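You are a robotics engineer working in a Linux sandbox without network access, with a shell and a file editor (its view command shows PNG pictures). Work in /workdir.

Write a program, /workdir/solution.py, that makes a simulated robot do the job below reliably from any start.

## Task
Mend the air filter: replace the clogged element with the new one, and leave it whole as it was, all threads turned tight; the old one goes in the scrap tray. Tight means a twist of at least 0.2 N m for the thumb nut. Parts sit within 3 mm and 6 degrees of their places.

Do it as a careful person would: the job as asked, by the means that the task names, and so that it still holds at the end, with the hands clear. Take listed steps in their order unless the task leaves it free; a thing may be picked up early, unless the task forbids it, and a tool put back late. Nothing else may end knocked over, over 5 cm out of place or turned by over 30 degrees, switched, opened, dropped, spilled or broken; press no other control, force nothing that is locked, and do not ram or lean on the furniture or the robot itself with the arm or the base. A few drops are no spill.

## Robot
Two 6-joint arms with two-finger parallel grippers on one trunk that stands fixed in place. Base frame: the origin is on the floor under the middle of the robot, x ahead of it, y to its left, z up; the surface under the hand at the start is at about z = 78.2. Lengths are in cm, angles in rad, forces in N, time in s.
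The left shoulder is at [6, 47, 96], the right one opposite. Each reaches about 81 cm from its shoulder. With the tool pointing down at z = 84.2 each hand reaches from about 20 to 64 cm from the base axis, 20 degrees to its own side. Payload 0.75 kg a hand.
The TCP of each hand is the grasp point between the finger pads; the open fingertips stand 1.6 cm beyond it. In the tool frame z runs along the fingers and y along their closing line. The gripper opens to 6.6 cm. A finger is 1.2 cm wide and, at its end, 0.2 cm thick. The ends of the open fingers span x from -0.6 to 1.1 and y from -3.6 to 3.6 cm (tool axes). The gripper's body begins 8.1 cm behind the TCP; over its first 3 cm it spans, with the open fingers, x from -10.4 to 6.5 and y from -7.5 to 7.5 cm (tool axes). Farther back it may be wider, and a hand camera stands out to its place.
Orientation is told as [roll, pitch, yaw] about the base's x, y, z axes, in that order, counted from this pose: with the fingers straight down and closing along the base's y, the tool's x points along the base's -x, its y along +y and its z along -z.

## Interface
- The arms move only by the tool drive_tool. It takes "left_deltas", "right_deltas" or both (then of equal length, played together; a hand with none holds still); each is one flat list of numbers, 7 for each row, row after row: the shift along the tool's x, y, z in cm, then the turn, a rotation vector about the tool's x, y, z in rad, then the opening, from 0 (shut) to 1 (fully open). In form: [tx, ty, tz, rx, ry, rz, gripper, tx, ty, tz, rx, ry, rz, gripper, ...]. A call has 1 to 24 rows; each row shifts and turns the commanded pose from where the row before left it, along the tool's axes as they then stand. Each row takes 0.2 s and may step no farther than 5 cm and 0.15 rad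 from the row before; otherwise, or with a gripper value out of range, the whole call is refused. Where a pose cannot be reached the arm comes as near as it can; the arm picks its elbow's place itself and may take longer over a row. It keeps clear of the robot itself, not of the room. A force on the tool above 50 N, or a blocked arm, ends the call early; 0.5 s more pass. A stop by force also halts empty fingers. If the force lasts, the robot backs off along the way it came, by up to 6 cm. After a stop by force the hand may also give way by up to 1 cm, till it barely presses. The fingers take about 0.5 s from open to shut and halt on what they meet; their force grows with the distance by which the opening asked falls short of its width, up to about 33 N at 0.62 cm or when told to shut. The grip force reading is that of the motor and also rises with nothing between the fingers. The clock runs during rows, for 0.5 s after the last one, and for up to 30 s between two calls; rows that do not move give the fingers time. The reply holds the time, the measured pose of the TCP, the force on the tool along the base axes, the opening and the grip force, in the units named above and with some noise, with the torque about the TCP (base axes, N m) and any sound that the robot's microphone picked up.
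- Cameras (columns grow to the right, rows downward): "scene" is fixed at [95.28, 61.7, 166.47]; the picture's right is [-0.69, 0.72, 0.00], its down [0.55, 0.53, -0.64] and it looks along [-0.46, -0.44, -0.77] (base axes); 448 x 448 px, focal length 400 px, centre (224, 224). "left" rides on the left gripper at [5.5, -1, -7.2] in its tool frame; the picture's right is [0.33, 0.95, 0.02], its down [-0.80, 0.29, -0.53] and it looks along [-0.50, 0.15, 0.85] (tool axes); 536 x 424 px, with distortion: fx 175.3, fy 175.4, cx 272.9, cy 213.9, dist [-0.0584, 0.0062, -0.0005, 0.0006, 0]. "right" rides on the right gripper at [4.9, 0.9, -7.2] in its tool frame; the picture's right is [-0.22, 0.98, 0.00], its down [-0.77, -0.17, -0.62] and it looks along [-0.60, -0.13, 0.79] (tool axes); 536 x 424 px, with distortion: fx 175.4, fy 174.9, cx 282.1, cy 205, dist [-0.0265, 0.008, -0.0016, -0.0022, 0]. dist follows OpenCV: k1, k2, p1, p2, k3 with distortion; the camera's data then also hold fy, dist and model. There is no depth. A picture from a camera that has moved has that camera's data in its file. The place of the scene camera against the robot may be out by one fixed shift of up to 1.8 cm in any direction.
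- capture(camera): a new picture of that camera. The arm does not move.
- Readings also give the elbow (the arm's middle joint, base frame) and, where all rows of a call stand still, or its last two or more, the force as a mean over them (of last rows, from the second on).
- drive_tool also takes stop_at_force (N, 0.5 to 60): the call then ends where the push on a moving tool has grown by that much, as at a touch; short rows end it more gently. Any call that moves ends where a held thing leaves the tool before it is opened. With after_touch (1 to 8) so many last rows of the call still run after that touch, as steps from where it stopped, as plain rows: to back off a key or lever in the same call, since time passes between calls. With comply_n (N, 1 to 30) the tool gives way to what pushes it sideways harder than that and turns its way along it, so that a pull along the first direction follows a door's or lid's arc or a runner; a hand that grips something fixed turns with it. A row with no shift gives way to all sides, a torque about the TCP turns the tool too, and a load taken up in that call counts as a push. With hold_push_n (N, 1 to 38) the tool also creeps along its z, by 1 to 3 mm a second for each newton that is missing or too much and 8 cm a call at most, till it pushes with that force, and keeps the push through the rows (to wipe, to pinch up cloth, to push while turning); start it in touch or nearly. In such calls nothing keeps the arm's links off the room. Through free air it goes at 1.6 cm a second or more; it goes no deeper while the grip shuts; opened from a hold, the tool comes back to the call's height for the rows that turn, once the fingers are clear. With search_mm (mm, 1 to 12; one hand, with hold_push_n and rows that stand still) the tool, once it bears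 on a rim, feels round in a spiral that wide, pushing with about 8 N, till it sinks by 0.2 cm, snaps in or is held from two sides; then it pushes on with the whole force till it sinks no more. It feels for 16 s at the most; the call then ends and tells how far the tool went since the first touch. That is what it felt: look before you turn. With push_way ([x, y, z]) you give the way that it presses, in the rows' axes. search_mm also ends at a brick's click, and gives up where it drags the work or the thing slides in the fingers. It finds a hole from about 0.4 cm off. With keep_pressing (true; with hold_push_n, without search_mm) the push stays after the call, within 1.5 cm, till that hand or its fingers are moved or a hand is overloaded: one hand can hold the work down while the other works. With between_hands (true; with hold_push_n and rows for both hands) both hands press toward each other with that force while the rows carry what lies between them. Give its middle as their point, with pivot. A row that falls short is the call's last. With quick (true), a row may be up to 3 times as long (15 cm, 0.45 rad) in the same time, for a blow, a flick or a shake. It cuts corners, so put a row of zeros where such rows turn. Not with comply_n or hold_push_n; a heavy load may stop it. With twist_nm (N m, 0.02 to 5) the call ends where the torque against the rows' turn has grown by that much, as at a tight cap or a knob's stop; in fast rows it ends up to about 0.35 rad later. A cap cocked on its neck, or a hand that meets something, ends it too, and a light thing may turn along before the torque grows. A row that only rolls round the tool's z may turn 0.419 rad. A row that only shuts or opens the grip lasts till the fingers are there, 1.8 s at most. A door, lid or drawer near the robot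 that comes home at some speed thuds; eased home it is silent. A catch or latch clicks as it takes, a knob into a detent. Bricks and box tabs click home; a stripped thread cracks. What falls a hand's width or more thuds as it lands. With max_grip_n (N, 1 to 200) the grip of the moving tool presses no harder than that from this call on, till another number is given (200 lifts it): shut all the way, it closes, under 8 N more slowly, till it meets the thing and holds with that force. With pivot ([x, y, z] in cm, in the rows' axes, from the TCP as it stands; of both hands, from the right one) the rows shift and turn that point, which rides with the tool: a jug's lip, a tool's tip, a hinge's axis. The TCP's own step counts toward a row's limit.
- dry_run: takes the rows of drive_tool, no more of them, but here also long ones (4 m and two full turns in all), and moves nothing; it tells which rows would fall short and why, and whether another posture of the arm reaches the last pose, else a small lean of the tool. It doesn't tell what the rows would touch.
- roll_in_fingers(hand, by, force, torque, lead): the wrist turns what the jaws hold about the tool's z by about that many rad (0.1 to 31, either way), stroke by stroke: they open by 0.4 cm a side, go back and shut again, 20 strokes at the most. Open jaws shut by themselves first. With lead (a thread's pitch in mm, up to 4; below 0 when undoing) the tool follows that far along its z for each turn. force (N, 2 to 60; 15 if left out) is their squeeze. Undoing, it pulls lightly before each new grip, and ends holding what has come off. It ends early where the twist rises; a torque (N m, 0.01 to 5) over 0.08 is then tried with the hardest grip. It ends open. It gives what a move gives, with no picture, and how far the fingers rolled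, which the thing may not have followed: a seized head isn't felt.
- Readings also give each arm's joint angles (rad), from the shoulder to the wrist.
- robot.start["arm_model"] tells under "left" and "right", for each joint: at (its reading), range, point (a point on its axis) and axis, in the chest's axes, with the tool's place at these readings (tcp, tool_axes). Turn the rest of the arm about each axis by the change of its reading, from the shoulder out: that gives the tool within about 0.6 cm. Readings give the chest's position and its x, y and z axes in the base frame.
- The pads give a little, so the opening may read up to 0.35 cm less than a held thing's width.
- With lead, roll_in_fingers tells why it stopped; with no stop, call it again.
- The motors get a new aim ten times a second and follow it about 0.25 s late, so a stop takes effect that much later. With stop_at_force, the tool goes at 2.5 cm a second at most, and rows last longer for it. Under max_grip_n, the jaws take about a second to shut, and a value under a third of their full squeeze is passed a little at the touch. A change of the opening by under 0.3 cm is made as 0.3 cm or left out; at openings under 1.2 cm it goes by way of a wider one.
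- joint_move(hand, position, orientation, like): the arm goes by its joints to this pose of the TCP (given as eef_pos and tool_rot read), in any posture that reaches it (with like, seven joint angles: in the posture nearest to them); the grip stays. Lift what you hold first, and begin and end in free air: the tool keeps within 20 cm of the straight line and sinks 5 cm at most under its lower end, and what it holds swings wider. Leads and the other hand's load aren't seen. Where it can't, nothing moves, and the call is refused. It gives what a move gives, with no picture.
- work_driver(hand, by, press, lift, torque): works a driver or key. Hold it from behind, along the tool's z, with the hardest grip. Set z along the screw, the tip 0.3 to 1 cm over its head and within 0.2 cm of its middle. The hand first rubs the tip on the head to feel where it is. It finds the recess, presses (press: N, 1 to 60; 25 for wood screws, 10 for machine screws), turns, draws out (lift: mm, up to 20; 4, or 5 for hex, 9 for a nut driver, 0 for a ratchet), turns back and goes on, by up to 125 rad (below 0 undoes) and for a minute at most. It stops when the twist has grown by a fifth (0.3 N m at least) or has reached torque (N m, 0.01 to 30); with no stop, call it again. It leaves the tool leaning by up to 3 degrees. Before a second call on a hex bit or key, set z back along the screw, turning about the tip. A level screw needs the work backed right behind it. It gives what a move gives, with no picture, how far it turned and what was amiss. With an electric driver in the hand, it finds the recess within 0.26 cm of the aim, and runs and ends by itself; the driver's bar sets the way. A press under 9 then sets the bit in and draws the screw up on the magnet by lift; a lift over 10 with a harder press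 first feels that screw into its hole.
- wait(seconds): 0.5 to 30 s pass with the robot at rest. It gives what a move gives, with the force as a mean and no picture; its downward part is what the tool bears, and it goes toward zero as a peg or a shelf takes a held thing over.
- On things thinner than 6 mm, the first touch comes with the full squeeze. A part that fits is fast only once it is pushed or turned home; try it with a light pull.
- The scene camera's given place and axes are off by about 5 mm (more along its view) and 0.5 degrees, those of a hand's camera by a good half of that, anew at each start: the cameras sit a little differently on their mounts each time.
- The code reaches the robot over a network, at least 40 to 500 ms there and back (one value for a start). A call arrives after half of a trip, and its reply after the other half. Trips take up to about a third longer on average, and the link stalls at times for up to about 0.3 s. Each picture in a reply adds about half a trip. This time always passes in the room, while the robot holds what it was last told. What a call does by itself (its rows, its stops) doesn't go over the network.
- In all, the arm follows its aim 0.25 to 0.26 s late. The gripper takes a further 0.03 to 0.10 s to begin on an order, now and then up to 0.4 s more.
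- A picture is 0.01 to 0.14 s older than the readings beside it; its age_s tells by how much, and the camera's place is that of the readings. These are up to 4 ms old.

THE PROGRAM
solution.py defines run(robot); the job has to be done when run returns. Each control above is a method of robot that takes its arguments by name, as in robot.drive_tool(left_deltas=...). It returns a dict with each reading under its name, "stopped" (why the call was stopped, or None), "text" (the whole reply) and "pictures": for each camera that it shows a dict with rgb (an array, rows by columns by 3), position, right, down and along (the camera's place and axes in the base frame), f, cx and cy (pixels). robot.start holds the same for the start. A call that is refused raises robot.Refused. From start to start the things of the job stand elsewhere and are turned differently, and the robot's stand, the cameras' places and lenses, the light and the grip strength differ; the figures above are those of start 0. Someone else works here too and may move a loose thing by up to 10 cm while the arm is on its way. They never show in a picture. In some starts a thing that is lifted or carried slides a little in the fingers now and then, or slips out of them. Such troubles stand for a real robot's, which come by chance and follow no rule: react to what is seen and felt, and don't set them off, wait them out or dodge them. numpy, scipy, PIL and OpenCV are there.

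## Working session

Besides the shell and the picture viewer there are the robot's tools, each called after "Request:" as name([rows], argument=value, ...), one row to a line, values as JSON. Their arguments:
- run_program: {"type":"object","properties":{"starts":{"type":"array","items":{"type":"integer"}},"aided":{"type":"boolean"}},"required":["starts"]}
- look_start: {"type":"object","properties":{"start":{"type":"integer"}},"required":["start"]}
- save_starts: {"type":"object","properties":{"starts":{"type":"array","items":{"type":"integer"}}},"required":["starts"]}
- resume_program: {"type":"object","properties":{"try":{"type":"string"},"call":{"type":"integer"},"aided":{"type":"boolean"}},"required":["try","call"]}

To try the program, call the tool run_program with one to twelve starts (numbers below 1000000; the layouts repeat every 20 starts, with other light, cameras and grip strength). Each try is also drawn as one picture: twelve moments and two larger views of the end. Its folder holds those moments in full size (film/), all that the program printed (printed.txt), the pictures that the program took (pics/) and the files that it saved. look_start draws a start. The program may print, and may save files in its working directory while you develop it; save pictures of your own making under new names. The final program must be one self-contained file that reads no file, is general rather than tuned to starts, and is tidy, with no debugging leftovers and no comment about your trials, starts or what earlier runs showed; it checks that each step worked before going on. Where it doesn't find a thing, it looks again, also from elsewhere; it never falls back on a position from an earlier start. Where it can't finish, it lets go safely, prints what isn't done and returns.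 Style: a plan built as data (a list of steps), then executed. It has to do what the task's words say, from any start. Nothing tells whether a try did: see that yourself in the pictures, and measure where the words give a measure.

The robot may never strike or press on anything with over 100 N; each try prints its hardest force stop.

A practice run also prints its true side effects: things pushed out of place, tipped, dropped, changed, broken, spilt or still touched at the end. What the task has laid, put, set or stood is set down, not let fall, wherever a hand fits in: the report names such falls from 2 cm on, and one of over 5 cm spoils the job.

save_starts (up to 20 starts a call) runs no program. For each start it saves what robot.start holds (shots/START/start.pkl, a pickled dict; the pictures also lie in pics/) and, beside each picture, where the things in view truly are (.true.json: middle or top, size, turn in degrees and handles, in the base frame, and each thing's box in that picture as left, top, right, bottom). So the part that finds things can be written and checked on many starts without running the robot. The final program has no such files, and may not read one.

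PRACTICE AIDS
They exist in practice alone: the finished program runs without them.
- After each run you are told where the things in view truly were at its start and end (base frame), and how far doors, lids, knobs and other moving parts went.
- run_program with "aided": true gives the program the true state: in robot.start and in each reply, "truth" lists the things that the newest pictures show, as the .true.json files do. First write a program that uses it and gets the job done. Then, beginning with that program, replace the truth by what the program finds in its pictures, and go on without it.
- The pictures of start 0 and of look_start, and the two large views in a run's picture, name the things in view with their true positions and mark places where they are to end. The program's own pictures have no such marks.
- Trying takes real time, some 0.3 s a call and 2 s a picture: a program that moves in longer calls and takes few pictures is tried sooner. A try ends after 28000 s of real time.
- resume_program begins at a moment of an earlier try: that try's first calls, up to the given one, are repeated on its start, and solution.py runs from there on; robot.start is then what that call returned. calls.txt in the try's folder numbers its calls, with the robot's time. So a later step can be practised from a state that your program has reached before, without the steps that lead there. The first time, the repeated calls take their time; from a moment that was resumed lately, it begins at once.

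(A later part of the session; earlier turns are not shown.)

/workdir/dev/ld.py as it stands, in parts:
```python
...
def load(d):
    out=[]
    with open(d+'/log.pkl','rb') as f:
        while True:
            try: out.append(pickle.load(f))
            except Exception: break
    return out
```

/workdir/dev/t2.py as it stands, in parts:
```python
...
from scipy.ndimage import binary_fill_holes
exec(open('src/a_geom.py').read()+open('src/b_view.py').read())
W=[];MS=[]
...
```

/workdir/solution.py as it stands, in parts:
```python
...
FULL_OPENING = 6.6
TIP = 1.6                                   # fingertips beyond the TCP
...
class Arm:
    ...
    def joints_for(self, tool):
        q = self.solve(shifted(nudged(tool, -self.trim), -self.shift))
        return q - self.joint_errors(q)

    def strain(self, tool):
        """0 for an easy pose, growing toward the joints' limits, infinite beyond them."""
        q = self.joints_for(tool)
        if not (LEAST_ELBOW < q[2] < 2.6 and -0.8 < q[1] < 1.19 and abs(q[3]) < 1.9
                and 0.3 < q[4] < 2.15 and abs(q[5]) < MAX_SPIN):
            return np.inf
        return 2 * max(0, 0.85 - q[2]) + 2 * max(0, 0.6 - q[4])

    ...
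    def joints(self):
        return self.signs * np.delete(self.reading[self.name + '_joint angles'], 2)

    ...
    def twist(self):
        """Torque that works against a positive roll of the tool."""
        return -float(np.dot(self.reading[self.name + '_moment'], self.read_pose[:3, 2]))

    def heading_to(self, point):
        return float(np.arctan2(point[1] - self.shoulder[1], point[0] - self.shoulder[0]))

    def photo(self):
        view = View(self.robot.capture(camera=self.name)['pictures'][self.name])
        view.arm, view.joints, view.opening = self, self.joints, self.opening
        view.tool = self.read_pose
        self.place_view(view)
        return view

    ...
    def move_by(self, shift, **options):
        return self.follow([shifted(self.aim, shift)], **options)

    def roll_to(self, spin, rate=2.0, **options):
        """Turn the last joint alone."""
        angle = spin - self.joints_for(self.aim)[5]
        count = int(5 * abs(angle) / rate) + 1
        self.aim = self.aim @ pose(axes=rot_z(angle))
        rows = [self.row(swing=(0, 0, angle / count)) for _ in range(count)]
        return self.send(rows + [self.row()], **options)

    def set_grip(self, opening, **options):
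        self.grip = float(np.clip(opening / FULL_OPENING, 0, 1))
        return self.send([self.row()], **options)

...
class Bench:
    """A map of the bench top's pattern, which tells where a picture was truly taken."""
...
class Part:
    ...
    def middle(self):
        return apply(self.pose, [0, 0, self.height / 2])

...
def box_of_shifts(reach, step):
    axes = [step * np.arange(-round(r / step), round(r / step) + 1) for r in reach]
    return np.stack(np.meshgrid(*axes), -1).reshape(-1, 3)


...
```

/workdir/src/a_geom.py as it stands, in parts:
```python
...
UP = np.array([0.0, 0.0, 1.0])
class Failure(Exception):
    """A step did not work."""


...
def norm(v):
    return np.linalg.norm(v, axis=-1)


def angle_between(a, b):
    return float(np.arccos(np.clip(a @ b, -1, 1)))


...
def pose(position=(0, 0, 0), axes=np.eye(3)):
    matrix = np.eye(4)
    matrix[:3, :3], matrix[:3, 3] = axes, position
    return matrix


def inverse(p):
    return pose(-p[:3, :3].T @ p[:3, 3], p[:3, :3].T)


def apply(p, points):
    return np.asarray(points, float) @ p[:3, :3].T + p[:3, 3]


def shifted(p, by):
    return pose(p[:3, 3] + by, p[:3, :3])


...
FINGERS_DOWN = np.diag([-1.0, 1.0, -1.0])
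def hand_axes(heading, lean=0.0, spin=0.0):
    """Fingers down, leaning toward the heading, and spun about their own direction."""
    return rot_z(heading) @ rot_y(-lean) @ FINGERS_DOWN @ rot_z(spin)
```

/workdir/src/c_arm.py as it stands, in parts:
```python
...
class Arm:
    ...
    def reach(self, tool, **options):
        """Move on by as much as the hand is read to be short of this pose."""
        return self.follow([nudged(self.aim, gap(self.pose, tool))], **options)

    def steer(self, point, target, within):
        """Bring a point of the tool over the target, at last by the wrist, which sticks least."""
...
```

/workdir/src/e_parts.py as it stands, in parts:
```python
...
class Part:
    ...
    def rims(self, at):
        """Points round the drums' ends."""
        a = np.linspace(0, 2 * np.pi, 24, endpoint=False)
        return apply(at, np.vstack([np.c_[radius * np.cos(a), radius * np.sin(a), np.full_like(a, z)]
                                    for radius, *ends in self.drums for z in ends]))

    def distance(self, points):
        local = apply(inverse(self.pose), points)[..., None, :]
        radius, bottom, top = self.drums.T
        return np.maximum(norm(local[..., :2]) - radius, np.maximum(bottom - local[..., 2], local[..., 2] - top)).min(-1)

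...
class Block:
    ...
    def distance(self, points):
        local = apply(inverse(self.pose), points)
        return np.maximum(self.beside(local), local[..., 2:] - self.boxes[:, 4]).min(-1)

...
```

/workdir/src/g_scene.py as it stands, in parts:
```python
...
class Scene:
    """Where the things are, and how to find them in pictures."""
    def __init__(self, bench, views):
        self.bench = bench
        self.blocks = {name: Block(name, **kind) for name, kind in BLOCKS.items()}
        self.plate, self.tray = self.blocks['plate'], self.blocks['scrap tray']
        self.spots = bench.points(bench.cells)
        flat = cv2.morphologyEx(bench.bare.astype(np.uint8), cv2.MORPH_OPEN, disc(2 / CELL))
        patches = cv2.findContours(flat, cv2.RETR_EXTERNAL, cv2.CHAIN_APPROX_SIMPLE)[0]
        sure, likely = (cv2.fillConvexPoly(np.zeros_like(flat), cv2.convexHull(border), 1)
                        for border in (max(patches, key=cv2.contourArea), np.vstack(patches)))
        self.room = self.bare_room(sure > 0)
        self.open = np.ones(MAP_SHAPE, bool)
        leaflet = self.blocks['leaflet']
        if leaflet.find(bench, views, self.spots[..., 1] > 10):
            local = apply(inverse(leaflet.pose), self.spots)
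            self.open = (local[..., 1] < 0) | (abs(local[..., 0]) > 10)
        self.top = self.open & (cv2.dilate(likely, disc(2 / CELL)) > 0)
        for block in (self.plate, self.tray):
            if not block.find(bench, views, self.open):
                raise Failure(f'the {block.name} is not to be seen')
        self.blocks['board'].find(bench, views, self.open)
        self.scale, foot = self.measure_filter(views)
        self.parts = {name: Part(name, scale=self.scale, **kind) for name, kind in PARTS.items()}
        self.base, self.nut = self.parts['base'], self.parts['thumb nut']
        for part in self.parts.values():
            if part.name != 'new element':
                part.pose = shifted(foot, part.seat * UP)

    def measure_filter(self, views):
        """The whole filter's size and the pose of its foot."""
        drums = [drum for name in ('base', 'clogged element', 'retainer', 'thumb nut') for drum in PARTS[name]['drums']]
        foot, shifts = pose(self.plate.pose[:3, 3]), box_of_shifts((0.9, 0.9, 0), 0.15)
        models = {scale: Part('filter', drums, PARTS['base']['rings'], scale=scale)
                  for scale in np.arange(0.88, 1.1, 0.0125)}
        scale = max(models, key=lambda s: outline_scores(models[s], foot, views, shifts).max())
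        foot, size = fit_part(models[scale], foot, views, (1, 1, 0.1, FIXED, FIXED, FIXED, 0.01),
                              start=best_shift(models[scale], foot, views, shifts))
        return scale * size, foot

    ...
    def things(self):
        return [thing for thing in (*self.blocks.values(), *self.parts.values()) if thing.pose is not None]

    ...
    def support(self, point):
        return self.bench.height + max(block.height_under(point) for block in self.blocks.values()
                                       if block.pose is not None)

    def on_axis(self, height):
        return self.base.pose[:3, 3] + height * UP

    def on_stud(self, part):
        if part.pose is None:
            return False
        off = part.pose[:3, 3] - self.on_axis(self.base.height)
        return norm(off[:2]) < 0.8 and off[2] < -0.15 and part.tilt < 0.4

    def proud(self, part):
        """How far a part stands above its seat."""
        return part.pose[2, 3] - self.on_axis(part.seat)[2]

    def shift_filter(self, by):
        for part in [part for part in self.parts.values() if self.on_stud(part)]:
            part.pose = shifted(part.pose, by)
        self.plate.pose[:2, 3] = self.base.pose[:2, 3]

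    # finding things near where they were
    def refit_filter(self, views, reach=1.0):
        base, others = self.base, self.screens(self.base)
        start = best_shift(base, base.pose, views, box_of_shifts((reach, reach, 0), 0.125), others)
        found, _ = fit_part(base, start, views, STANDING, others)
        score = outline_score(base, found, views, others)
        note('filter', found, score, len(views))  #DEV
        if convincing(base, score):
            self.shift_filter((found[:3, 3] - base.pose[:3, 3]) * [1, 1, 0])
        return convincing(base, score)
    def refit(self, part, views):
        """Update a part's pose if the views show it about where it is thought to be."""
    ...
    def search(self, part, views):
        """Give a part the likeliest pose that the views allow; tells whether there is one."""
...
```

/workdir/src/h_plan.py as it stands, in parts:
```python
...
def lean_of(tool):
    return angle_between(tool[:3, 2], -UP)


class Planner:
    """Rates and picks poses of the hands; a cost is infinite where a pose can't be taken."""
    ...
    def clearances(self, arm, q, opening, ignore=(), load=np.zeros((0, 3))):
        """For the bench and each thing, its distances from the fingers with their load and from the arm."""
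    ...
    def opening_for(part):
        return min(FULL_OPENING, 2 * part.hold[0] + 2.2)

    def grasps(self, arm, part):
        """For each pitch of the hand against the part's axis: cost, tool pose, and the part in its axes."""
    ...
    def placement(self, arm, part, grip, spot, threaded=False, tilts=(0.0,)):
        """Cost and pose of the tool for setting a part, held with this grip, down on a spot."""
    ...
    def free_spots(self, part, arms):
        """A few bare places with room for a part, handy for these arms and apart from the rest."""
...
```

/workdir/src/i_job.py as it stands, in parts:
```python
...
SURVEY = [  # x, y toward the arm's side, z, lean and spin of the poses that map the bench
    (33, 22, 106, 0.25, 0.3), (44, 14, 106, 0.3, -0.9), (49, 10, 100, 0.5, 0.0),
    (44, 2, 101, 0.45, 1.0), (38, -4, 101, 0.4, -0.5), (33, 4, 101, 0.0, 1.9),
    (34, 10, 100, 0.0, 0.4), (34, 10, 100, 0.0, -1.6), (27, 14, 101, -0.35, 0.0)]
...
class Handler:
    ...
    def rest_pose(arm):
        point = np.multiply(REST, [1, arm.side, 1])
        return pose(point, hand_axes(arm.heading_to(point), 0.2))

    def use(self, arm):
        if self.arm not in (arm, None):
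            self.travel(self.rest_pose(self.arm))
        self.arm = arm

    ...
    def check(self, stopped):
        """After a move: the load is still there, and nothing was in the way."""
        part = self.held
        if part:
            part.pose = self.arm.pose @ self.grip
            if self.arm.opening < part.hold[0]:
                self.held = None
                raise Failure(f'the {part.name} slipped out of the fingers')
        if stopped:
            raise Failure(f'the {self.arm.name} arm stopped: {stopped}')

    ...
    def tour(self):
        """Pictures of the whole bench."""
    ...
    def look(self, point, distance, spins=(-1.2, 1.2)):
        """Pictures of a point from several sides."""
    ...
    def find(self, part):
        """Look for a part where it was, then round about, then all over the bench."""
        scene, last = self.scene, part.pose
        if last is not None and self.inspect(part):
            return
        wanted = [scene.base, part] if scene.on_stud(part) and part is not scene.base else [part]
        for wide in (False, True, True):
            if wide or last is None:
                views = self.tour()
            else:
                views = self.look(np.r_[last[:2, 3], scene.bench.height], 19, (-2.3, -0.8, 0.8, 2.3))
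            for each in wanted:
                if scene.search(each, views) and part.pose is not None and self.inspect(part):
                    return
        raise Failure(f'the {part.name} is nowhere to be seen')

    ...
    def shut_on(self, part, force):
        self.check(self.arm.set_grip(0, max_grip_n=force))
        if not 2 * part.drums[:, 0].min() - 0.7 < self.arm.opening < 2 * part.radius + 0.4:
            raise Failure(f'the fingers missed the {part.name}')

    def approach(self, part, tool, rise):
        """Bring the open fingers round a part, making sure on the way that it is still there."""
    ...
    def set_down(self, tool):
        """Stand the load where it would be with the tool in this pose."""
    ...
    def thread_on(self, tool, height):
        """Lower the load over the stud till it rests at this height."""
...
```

```bash
cd /workdir && python - <<'E'
s=open('src/a_geom.py').read()
s=s.replace('''    """A step did not work."""
''','''    """Something did not work, but may when tried again."""


class DeadEnd(Exception):
    """The job can't go on."""
''')
open('src/a_geom.py','w').write(s)
s=open('src/i_job.py').read()
s=s.replace("raise Failure(f'the {part.name} is nowhere","raise DeadEnd(f'the {part.name} is nowhere")
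s=s.replace('''                self.held = None
                raise Failure(f'the {part.name} slipped''','''                self.held = None
                self.scene.let_fall(part)
                raise Failure(f'the {part.name} slipped''')
open('src/i_hand.py','w').write(s)
import os;os.remove('src/i_job.py')
s=open('src/g_scene.py').read()
s=s.replace('''    # finding things near where they were
''','''    def let_fall(self, part):
        """Take a part to have come down right below where it was."""
        if norm((part.middle - self.on_axis(0))[:2]) < 1:
            part.pose = pose(self.on_axis(part.seat))
        else:
            part.pose = pose(np.r_[part.middle[:2], self.support(part.middle)])

    # finding things near where they were
''')
open('src/g_scene.py','w').write(s)
E
cat > src/j_job.py <<'E'


# ---------------------------------------------------------------- the job

ATTEMPTS = 10
STROKE = 2.65                               # the wrist rolls this far to either side


class Job(Handler):
    """The steps of the plan.  Each one is repeated until the pictures show that it worked."""

    def insist(self, part, attempt, done):
        """Try until done, looking for the part anew after each try and each mishap."""
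        troubled = False
        for _ in range(ATTEMPTS):
            try:
                self.recover() if troubled else attempt()
                self.find(part)
                troubled = False
                if done():
                    return
            except (Failure, self.robot.Refused) as trouble:
                print(f'  {trouble}')
                troubled = True
        raise DeadEnd(f'too many tries with the {part.name}')

    def back_off(self):
        """Stop pressing, and go straight up as far as the arm allows."""
        arm = self.arm
        if arm:
            arm.move_by(np.zeros(3))
            if not self.held:
                arm.set_grip(min(FULL_OPENING, arm.opening + 2.5))
            lowest = self.held.rims(arm.pose @ self.grip)[:, 2].min() if self.held else arm.pose[2, 3] - TIP
            rises = np.arange(1, self.scene.bench.height + TRAVEL_HEIGHT - lowest)
            arm.move_by(max([0] + [z for z in rises if np.isfinite(arm.strain(shifted(arm.aim, z * UP)))]) * UP, speed=4)
            self.check(None)

    def recover(self):
        self.back_off()
        self.find(self.scene.base)
        if self.held:
            self.deliver('bench')

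    # steps
    def survey(self):
        """Calibrate the arms and find everything."""
        for last in (False, True):
            try:
                views = self.tour()
                for arm in self.arms:
                    mounts = np.array([inverse(view.tool) @ view.told for view in views if view.arm is arm])
                    arm.told_mount = pose(mounts[:, :3, 3].mean(0), Rotation.from_matrix(mounts[:, :3, :3]).mean().as_matrix())
                bench = Bench()
                bench.survey(views, self.arms)
                self.scene = Scene(bench, views)
                break
            except Failure as trouble:
                if last:
                    raise DeadEnd(trouble)
        self.planner = Planner(self.scene)
        spare = self.scene.parts['new element']
        if not self.scene.search(spare, views):
            self.find(spare)

    def move(self, name, goal):
        """Carry a part to 'bench', 'scrap tray' or 'filter'."""
        part = self.scene.parts[name]

        def attempt():
            self.pick(part, goal)
            self.deliver(goal)

        self.insist(part, attempt, lambda: self.arrived(part, goal))

    def rest_height(self, part):
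        return part.seat + THREAD * self.scene.scale * (part is self.scene.nut)

    def arrived(self, part, goal):
        scene = self.scene
        if goal == 'bench':
            return not scene.on_stud(part) and scene.base.distance(part.middle) > part.radius + 2 and part.tilt < 0.15
        if goal == 'scrap tray':
            self.find_tray()
            local = apply(inverse(scene.tray.pose), part.rims(part.pose))
            return (abs(local[:, :2]) < scene.tray.boxes[0, [1, 3]]).all() and local[:, 2].min() < 0.9
        off = part.pose[:3, 3] - scene.on_axis(self.rest_height(part))
        return norm(off[:2]) < 0.26 and off[2] < 0.22 and part.tilt < (0.2 if part is scene.nut else 0.09)

    def deliveries(self, arm, part, grip, goal, spots):
        """Cost, tool pose and whether it is over the stud, for the goal or else a place on the way."""
        scene, planner = self.scene, self.planner
        if goal != 'bench':
            threaded = goal == 'filter'
            spot = scene.on_axis(self.rest_height(part)) if threaded else apply(scene.tray.pose, 0.4 * UP)
            cost, tool = planner.placement(arm, part, grip, spot, threaded, (0,) if threaded else (0, 0.25, np.pi / 2))
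            if np.isfinite(cost):
                return cost, tool, threaded
        tilts = (0, 0.2, 0.4, 0.8, 1.15, np.pi / 2, 2.2) if part.height < 1.5 * part.radius else (0, 0.2, 0.4, np.pi / 2)
        best = (np.inf, None, False)
        for extra, spot in spots:
            cost, tool = planner.placement(arm, part, grip, spot, False, tilts)
            best = min(best, (cost + extra + 8 * (goal != 'bench'), tool, False), key=first)
        return best

    def spots_for(self, arm, part, goal):
        end = self.scene.tray if goal == 'scrap tray' else self.scene.base
        nearest = min(self.arms, key=lambda each: norm(each.shoulder - end.pose[:3, 3]))
        return list(self.planner.free_spots(part, {arm, nearest}))

    def pick(self, part, goal):
        best = (np.inf, None, None)
        for arm in sorted(self.arms, key=lambda each: norm(each.shoulder - part.middle)):
            spots = self.spots_for(arm, part, goal)
            for cost, tool, grip in sorted(self.planner.grasps(arm, part), key=first):
                cost += 0.3 * (arm is not self.arm)
                if cost < best[0]:
                    best = min(best, (cost + self.deliveries(arm, part, grip, goal, spots)[0], arm, tool), key=first)
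        _, arm, tool = best
        if arm is None:
            raise DeadEnd(f'no hand gets at the {part.name}')
        note('pick ' + arm.name, tool @ pose(axes=FINGERS_DOWN), best[0])  #DEV
        self.use(arm)
        self.take(part, tool)

    def deliver(self, goal):
        if goal == 'scrap tray':
            self.scene.tray.find(self.scene.bench, self.look(self.scene.tray.pose[:3, 3], 20), self.scene.open)
            note('tray', self.scene.tray.pose, self.scene.tray.score)  #DEV
        part = self.held
        cost, tool, threaded = self.deliveries(self.arm, part, self.grip, goal, self.spots_for(self.arm, part, goal))
        if not np.isfinite(cost):
            raise DeadEnd(f'there is no room for the {part.name}')
        note('put', tool @ pose(axes=FINGERS_DOWN), cost)  #DEV
        self.thread_on(tool, self.rest_height(part)) if threaded else self.set_down(tool)

    def find_tray(self):
        scene = self.scene
        if not (scene.tray.find(scene.bench, self.look(scene.tray.pose[:3, 3], 19, (-2.1, 0, 2.1)), scene.open)
                or scene.tray.find(scene.bench, self.tour(), scene.open)):
            raise DeadEnd('the scrap tray is nowhere to be seen')
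        note('tray', self.scene.tray.pose, self.scene.tray.score)  #DEV

    # the thumb nut
    def nut_tool(self, arm, spin=0.0, lean=0.0, shift=np.zeros(3)):
        nut = self.scene.nut
        pinch = np.r_[self.scene.on_axis(0)[:2], nut.pose[2, 3] + nut.hold[1]] + shift
        axes = hand_axes(arm.heading_to(pinch), lean, spin)
        return pose(pinch - axes @ PINCH, axes)

    def within_reach(self):
        """Take up the arm that can turn the nut, setting the filter a little nearer to it if need be."""
        scene, planner = self.scene, self.planner
        whole = [scene.plate] + [part for part in scene.parts.values() if scene.on_stud(part)]
        others = [thing for thing in scene.things() if thing not in whole]
        sole = apply(scene.plate.pose, box_of_shifts((6.4, 4.8, 0), 1.6))
        options = []
        for arm, shift in itertools.product(self.arms, box_of_shifts((12, 12, 0), 0.75)):
            cost = 0.2 * norm(shift) + 0.25 * shift.any() + 3 * max(0, norm(shift) - 3.9)
            if np.isfinite(arm.strain(self.nut_tool(arm, shift=shift + 2.5 * UP))):
                room = min(np.min([thing.distance(sole + shift) for thing in others]), 1.5)
                cost += arm.strain(self.nut_tool(arm, shift=shift)) + 4 * (1.5 - room) * shift.any()
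                options.append((cost, arm, shift))
        if not options:
            raise DeadEnd('the filter is out of reach')
        _, arm, shift = min(options, key=first)
        self.use(arm)
        if shift.any():
            note('shift', pose(shift))  #DEV
            tools = [self.nut_tool(arm, lean=lean) for lean in np.arange(0, 1, 0.1)]
            self.approach(scene.nut, min(tools, key=lambda tool: planner.cost(arm, tool, 3, 5, whole) + lean_of(tool)), 3)
            self.shut_on(scene.nut, 200)
            for step in (1.1 * UP, shift, -1.2 * UP):
                self.check(arm.move_by(step, speed=2.5))
            self.check(arm.set_grip(FULL_OPENING) or arm.move_by(3 * UP))
            scene.shift_filter(shift)
            self.find(scene.nut)

    def stroke(self, way, press, twist):
        """Grip the nut, press the filter down by it, twist, and look how high it then stands."""
        arm, nut = self.arm, self.scene.nut
        tool = self.nut_tool(arm, -way * STROKE)
        if abs(arm.pose[2, 3] - tool[2, 3]) > 0.17:
            self.check(arm.reach(tool))
        arm.steer(PINCH, apply(tool, PINCH), 0.05)
        self.shut_on(nut, 200)
        self.check(arm.move_by(np.zeros(3), press=press))
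        result = twist()
        self.check(arm.move_by(np.zeros(3)) or arm.set_grip(self.planner.opening_for(nut)))
        views = [arm.photo()]
        if abs(arm.joints[5] + way * STROKE) < 1:
            self.check(arm.roll_to(0))
            views.append(arm.photo())
        self.check(arm.roll_to(-way * STROKE))
        if not self.scene.refit(nut, views + [arm.photo()]):
            raise Failure('the thumb nut is not where it was')
        return result

    def unscrew(self):
        """Turn the nut till it has risen through its thread and rises no more."""
        scene, heights = self.scene, []

        def free():
            return len(heights) > 2 and heights[-1] > 0.7 * THREAD and heights[-1] - heights[-3] < 0.07

        def attempt():
            self.within_reach()
            self.approach(scene.nut, self.nut_tool(self.arm, STROKE), 2.5)
            for count in range(14):
                self.stroke(-1, 18 if count == 0 else 4, lambda: self.check(self.arm.roll_to(-STROKE)))
                heights.append(scene.proud(scene.nut))
                note('proud', scene.nut.pose, heights[-1])  #DEV
                if free():
                    break
            self.check(self.arm.move_by(2 * UP))

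        self.find(scene.nut)
        self.insist(scene.nut, attempt, free)

    def tighten(self):
        scene, twists = self.scene, [0]

        def attempt():
            self.within_reach()
            self.approach(scene.nut, self.nut_tool(self.arm, -STROKE), 2)
            for _ in range(14):
                if scene.proud(scene.nut) > 0.25:
                    self.stroke(1, 7, lambda: self.check(self.arm.roll_to(STROKE)))
                else:
                    twists.append(self.stroke(1, 18, self.twist_home))
                note('proud', scene.nut.pose, scene.proud(scene.nut))  #DEV
                if twists[-1]:
                    break
            self.check(self.arm.move_by(2.5 * UP))

        self.insist(scene.nut, attempt, lambda: twists[-1])

    def twist_home(self):
        return bool(self.arm.roll_to(STROKE, 0.4, twist_nm=0.2))

    def withdraw(self):
        self.use(None)


PLAN = [
    ('find the filter, the new element and the tray', Job.survey),
    ('unscrew the thumb nut', Job.unscrew),
    ('lay the thumb nut aside', Job.move, 'thumb nut', 'bench'),
    ('lay the bowl aside', Job.move, 'bowl', 'bench'),
    ('lay the retainer aside', Job.move, 'retainer', 'bench'),
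    ('put the clogged element in the scrap tray', Job.move, 'clogged element', 'scrap tray'),
    ('fit the new element', Job.move, 'new element', 'filter'),
    ('fit the retainer', Job.move, 'retainer', 'filter'),
    ('fit the bowl', Job.move, 'bowl', 'filter'),
    ('put the thumb nut on', Job.move, 'thumb nut', 'filter'),
    ('tighten the thumb nut', Job.tighten),
    ('take the hands clear', Job.withdraw),
]


def run(robot):
    job = Job(robot)
    for index, (what, step, *details) in enumerate(PLAN):
        print(what)
        try:
            step(job, *details)
        except (Failure, DeadEnd, robot.Refused) as trouble:
            print(f'Stopped: {trouble}. Not done: ' + '; '.join(entry[0] for entry in PLAN[index:]))
            return
    print('The filter is mended.')
E
cat > dev/tail.py <<'E'

# ---- development only ----
import pickle as _pk, time as _tm, traceback as _tb, builtins as _bi
np.set_printoptions(precision=2,suppress=True,linewidth=200)
_L=[None];_out=open('notes.txt','w')
def _w(*a): _bi.print(*a,file=_out,flush=True)
def print(*a):
    _w('[%d t%.0f r%.0f]'%(_L[0]._n,_L[0].t,_tm.time()-_L[0].t0),*a)
    if str(a[0]).startswith((' ','Stop','The')): _bi.print(_L[0]._n,str(a[0])[:110])
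_TN={'thumb nut':'thumb nut','bowl':'filter bowl','retainer':'element retainer','clogged element':'clogged element','new element':'new element','filter':'air filter base','tray':'scrap tray'}
def note(name,at,score=0,tag=''):
    t=_L[0].truth.get(_TN.get(name));x=''
    if t: x='| true %s z0 %.1f tilt %s yaw %s'%(t['centre'][:2],t['foot_top_z'][0],t['tilt'],t['yaw'])
    _w('    %d'%_L[0]._n,name,tag,at[:3,3],'tilt %.0f'%np.degrees(angle_between(at[:3,2],UP)),'%.2f'%score,x)
class _Log:
    def __init__(s, robot):
        s._r = robot; s.start = robot.start; s.Refused = robot.Refused;s.t=0;s.t0=_tm.time()
        s._f = open('log.pkl', 'wb'); s._n = 0; s.truth = {}
        s._put('start', {}, robot.start)
    def _put(s, name, kw, r):
        for t in r.get('truth', []) or []: s.truth[t['name']] = t
        s.t=r.get('time_s',s.t)
        if name=='capture' and not _KEEP: r=dict(r,pictures={k:dict(v,rgb=cv2.imencode('.jpg',v['rgb'],[1,96])[1]) for k,v in r['pictures'].items()})
        _pk.dump((s._n, name, kw, r), s._f); s._f.flush()
    def __getattr__(s, name):
        fn = getattr(s._r, name)
        def call(**kw):
            s._n += 1
            try: r = fn(**kw)
            except s.Refused as e:
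                s._put(name, kw, {'refused': str(e)}); _w('  REFUSED', s._n, name, e); raise
            s._put(name, kw, r)
            extra = [l for l in r.get('text', '').split('\n') if not l.startswith(('time_s', 'left_', 'right_', 'chest', 'taken', 'stops so far', 'left joints allow', 'right joints allow'))]
            if extra: _w('  [%d %s]' % (s._n, name), ' | '.join(extra))
            return r
        return call
_KEEP=False;_run=run;_J=[None];_init=Job.__init__
def _i(s,r): _init(s,r);_J[0]=s
Job.__init__=_i
def run(robot):
    _L[0]=_Log(robot)
    try: _run(_L[0])
    except Exception: _w(_tb.format_exc());_bi.print(_tb.format_exc()[-600:])
    j=_J[0]
    if j and j.scene:
        b=j.scene.bench
        _pk.dump(dict(arms=[{k:getattr(a,k) for k in('offsets','shift','flex','mount','told_mount')} for a in j.arms],height=b.height,tones=b.tones.astype(np.float16),bare=b.bare,scale=j.scene.scale,poses={t.name:t.pose for t in j.scene.things()}),open('state.pkl','wb'))
E
cat > dev/x1.py <<'E'
def _th(s):
    a=s.arm;t0=a.twist;st=a.roll_to(STROKE,0.4,twist_nm=0.2);_w('   twist',t0,a.twist,a.joints[5],st)
    if not st: return False
    a.move_by(np.zeros(3),press=18)
    for d in [0]+[.015]*8+[.03]*5+[.1]*3:
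        if d: a.roll_to(a.joints_for(a.aim)[5]+d)
        a.photo();T=_L[0].truth;_w('     %d q5 %.3f tw %.2f'%(_L[0]._n,a.joints[5],a.twist),a.reading[a.name+'_ft_force'],T['thumb nut']['yaw'],T['air filter base']['yaw'],a.opening,'%.2f'%a.pose[2,3])
    return True
Job.twist_home=_th
E
cat > dev/mk.sh <<'E'
#!/bin/sh
cd /workdir; cat src/*.py dev/tail.py "$@" > solution.py; python -m py_compile solution.py && wc -l solution.py
E
chmod +x dev/mk.sh; dev/mk.sh dev/x1.py
cat > dev/u7.py <<'E'
from off import *
# plans the whole job on saved surveys without moving
for d in sys.argv[1:]:
    arms,views,T,b=pickle.load(open(d+'/sv.pkl','rb'));L=load(d);t0=time.time()
    j=Job.__new__(Job);j.arms=arms;j.arm=j.held=None;sc=j.scene=Scene(b,views);j.planner=Planner(sc);sc.search(sc.parts['new element'],views)
    for a in arms:
        a.reading=L[0][3];out=[]
        for x,y,z,lean,spin in SURVEY:
            p=(x,a.side*y,z);t=pose(p,hand_axes(a.heading_to(p),lean,-a.side*spin));out.append('%.1f/%.0f'%(a.strain(t),np.min(j.planner.clearances(a,a.joints_for(t),6.6))))
        print(d[-2:],a.name,*out,a.strain(j.rest_pose(a)))
    j.use=lambda a:setattr(j,'arm',a)
    def take(p,t): j.held=p;j.grip=inverse(t)@p.pose
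    def put(t,*a): j.held.pose=t@j.grip;j.held=None
    j.take=take;j.thread_on=j.set_down=put;j.look=lambda *a:views
    for what,step,*det in PLAN:
        if step is Job.move:
            t0=time.time();j.pick(sc.parts[det[0]],det[1]);j.deliver(det[1]);print(what,'%.1fs'%(time.time()-t0))
E
python dev/u7.py runs/007_start27 runs/007_start25
```

```text
1761 solution.py
    new element search 6 [58.25 25.3  78.03] tilt 1 0.72
27 left 0.0/15 0.0/13 0.0/8 0.0/8 0.0/10 0.0/11 0.0/11 0.0/10 0.0/15 0
27 right 0.0/24 0.0/17 0.0/10 0.0/9 0.0/10 0.0/11 0.0/15 0.0/13 0.0/15 0
    pick left  [47.78  5.23 90.49] tilt 9 1.87
    put  [48.   18.22 79.31] tilt 9 0.45
lay the thumb nut aside 0.5s
    pick left  [47.62  5.28 87.91] tilt 18 1.17
    put  [50.33 27.23 84.43] tilt 18 0.94
lay the bowl aside 1.0s
    pick left  [47.58  5.12 88.66] tilt 18 2.22
    put  [39.57 -4.57 80.39] tilt 18 1.52
lay the retainer aside 2.0s
    pick right  [47.47  4.71 85.68] tilt 36 1.12
    tray  [ 48.5  -22.5   77.18] tilt 0 0.72
    put  [ 46.93 -22.08  81.32] tilt 36 0.42
put the clogged element in the scrap tray 2.9s
    pick left  [58.04 25.03 82.66] tilt 18 1.01
    put  [47.22  5.79 86.23] tilt 18 0.10
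fit the new element 0.5s
    pick left  [39.57 -4.57 80.39] tilt 18 0.29
    put  [47.29  5.12 89.57] tilt 18 0.19
fit the retainer 0.5s
    pick left  [50.2  27.31 84.47] tilt 9 0.57
    put  [45.75  5.12 87.73] tilt 27 0.54
fit the bowl 0.1s
    pick left  [48.   18.06 79.31] tilt 0 0.30
    put  [47.46  5.12 91.36] tilt 18 0.30
put the thumb nut on 0.3s
    new element search 6 [42.22 23.88 79.43] tilt 3 0.73
25 left 0.0/7 0.0/12 0.0/8 0.0/9 0.0/11 0.0/9 0.0/8 0.0/8 0.0/9 0
25 right 0.0/23 0.0/22 0.0/17 0.0/11 0.2/8 0.0/10 0.0/14 0.0/14 0.0/14 0
    pick left  [34.44 11.21 91.2 ] tilt 0 1.49
    put  [29.   -0.   80.41] tilt 0 0.39
lay the thumb nut aside 0.5s
    pick left  [34.44 11.21 88.8 ] tilt 0 0.44
    put  [48.   13.   84.98] tilt 0 0.42
lay the bowl aside 0.6s
    pick left  [34.34 11.33 89.49] tilt 9 1.55
    put  [50.7  22.   81.29] tilt 9 0.90
lay the retainer aside 1.1s
    pick left  [33.86 11.26 86.63] tilt 36 1.05
    tray  [ 41.5  -13.    78.51] tilt 0 0.74
    put  [ 41.09 -11.48  82.5 ] tilt 36 0.66
put the clogged element in the scrap tray 2.4s
    pick left  [42.07 23.69 83.92] tilt 3 0.06
    put  [34.44 11.21 86.82] tilt 0 0.00
fit the new element 0.5s
    pick left  [50.7  22.   81.29] tilt 9 0.21
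    put  [34.66 11.   90.01] tilt 9 0.16
fit the retainer 0.2s
    pick left  [48.   13.   84.98] tilt 0 0.05
    put  [34.44 11.21 88.8 ] tilt 0 0.05
fit the bowl 0.3s
    pick left  [29.    0.   80.41] tilt 0 0.28
    put  [34.44 11.21 91.83] tilt 0 0.28
put the thumb nut on 0.3s
```

Request:
run_program(starts=[25,27], aided=true)

```text
start 25: the program ran to its end; ended at 1098 s after 693 calls; force stops 0; side effects: af element is still touched; picture: runs/012_start25/film.png
truly, at the start (base frame, cm): air filter base middle [34.3, 11.6, 84.6], turned -112.0 degrees; new element middle [42.0, 24.1, 81.9], turned 45.0 degrees; element retainer middle [34.3, 11.6, 88.1], turned -112.0 degrees; filter bowl middle [34.3, 11.6, 85.9], turned -112.0 degrees; thumb nut middle [34.3, 11.6, 90.2], turned -86.0 degrees; clogged element middle [34.3, 11.6, 84.8], turned -112.0 degrees; scrap top [41.4, -13.0, 79.0], turned -83.0 degrees; scrap tray middle [41.4, -13.0, 80.2], turned -83.0 degrees; spares board middle [39.6, 26.9, 79.1], turned -98.0 degrees; air filter leaflet middle [42.5, 57.6, 92.2], turned -102.0 degrees; used cotton swab middle [62.2, 21.5, 78.8], turned -89.0 degrees; airbrush needle stop middle [56.0, -27.4, 79.2], turned to 0.0 degrees (shut 0.0, open 360.0); mixing cup middle [62.0, 44.0, 80.6], turned -70.0 degrees
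truly, at the end (base frame, cm): air filter base middle [34.3, 11.6, 84.6], turned -112.0 degrees; new element middle [29.0, -10.8, 83.2], turned 75.0 degrees; element retainer middle [50.5, 21.5, 79.4], turned -137.0 degrees; filter bowl middle [30.8, -1.0, 82.1], turned 143.0 degrees; thumb nut middle [47.1, 12.4, 79.3], turned -133.0 degrees; clogged element middle [43.2, -14.4, 80.8], turned -110.0 degrees; scrap top [41.4, -13.0, 79.0], turned -83.0 degrees; scrap tray middle [41.4, -13.0, 80.2], turned -83.0 degrees; airbrush needle stop middle [56.0, -27.4, 79.2], turned to 0.0 degrees (shut 0.0, open 360.0); air filter leaflet middle [42.5, 57.6, 92.2], turned -102.0 degrees; spares board middle [39.6, 26.9, 79.1], turned -98.0 degrees; airbrush middle [55.0, -33.8, 79.5], turned -87.0 degrees; detail brush middle [62.7, -35.4, 78.9], turned 167.0 degrees; air hose middle [65.5, 12.0, 79.5]
truly, parts that move: airbrush needle stop turns from 0 (shut) to 360 (open) degrees: 0 at the start, 0 to 0 on the way, 0 at the end; airbrush air button slides from 0 (shut) to 2 (open) mm: -0 at the start, -0 to -0 on the way, -0 at the end; airbrush paint lever turns from 0 (shut) to 22 (open) degrees: -0 at the start, -0 to -0 on the way, -0 at the end
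186   the thumb nut slipped out of the fingers
241   the retainer slipped out of the fingers
481   the new element is not where it was
608   the right arm stopped: out of reach
615   it found no way there; nothing moved
628   the right arm stopped: out of reach
640   it found no way there; nothing moved
652   the right arm stopped: out of reach
664   it found no way there; nothing moved
678   the right arm stopped: out of reach
693   the right arm stopped: out of reach
693 Stopped: too many tries with the new element. Not done: fit the new element; fit the retainer; fit the bowl; p

start 27: the program ran to its end; ended at 982 s after 772 calls; force stops 0; side effects: af bowl is still touched; picture: runs/012_start27/film.png
truly, at the start (base frame, cm): air filter base middle [47.9, 5.2, 83.4], turned -78.0 degrees; new element middle [58.1, 25.4, 80.6], turned -155.0 degrees; element retainer middle [47.9, 5.2, 87.1], turned -78.0 degrees; filter bowl middle [47.9, 5.2, 84.8], turned -78.0 degrees; thumb nut middle [47.9, 5.2, 89.4], turned 27.0 degrees; clogged element middle [47.9, 5.2, 83.7], turned -78.0 degrees; scrap top [48.3, -22.5, 77.5], turned -100.0 degrees; scrap tray middle [48.3, -22.5, 78.6], turned -100.0 degrees; spares board middle [59.9, 27.2, 77.6], turned -103.0 degrees
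truly, at the end (base frame, cm): air filter base middle [45.5, 7.0, 83.4], turned -87.0 degrees; new element middle [58.1, 25.4, 80.6], turned -155.0 degrees; element retainer middle [45.5, 6.9, 87.1], turned -87.0 degrees; filter bowl middle [49.4, 28.3, 88.3], turned -107.0 degrees; clogged element middle [45.5, 6.9, 83.7], turned -87.0 degrees; scrap top [48.3, -22.5, 77.5], turned -100.0 degrees; spares board middle [59.9, 27.2, 77.6], turned -103.0 degrees; used cotton swab middle [77.1, 16.9, 77.3], turned -100.0 degrees; mixing cup middle [80.3, 38.5, 79.2], turned -88.0 degrees; air filter leaflet middle [60.3, 60.0, 90.1], turned -103.0 degrees; air hose middle [76.8, 7.1, 78.0]; measuring jug middle [82.4, 49.0, 82.9], turned -40.0 degrees; scrap tray middle [48.3, -22.5, 78.6], turned -100.0 degrees
truly, parts that move: airbrush needle stop turns from 0 (shut) to 360 (open) degrees: 0 at the start, 0 to 0 on the way, 0 at the end
629   the bowl is not where it was
772 Stopped: there is no room for the bowl. Not done: lay the bowl aside; lay the retainer aside; put the clogged
```

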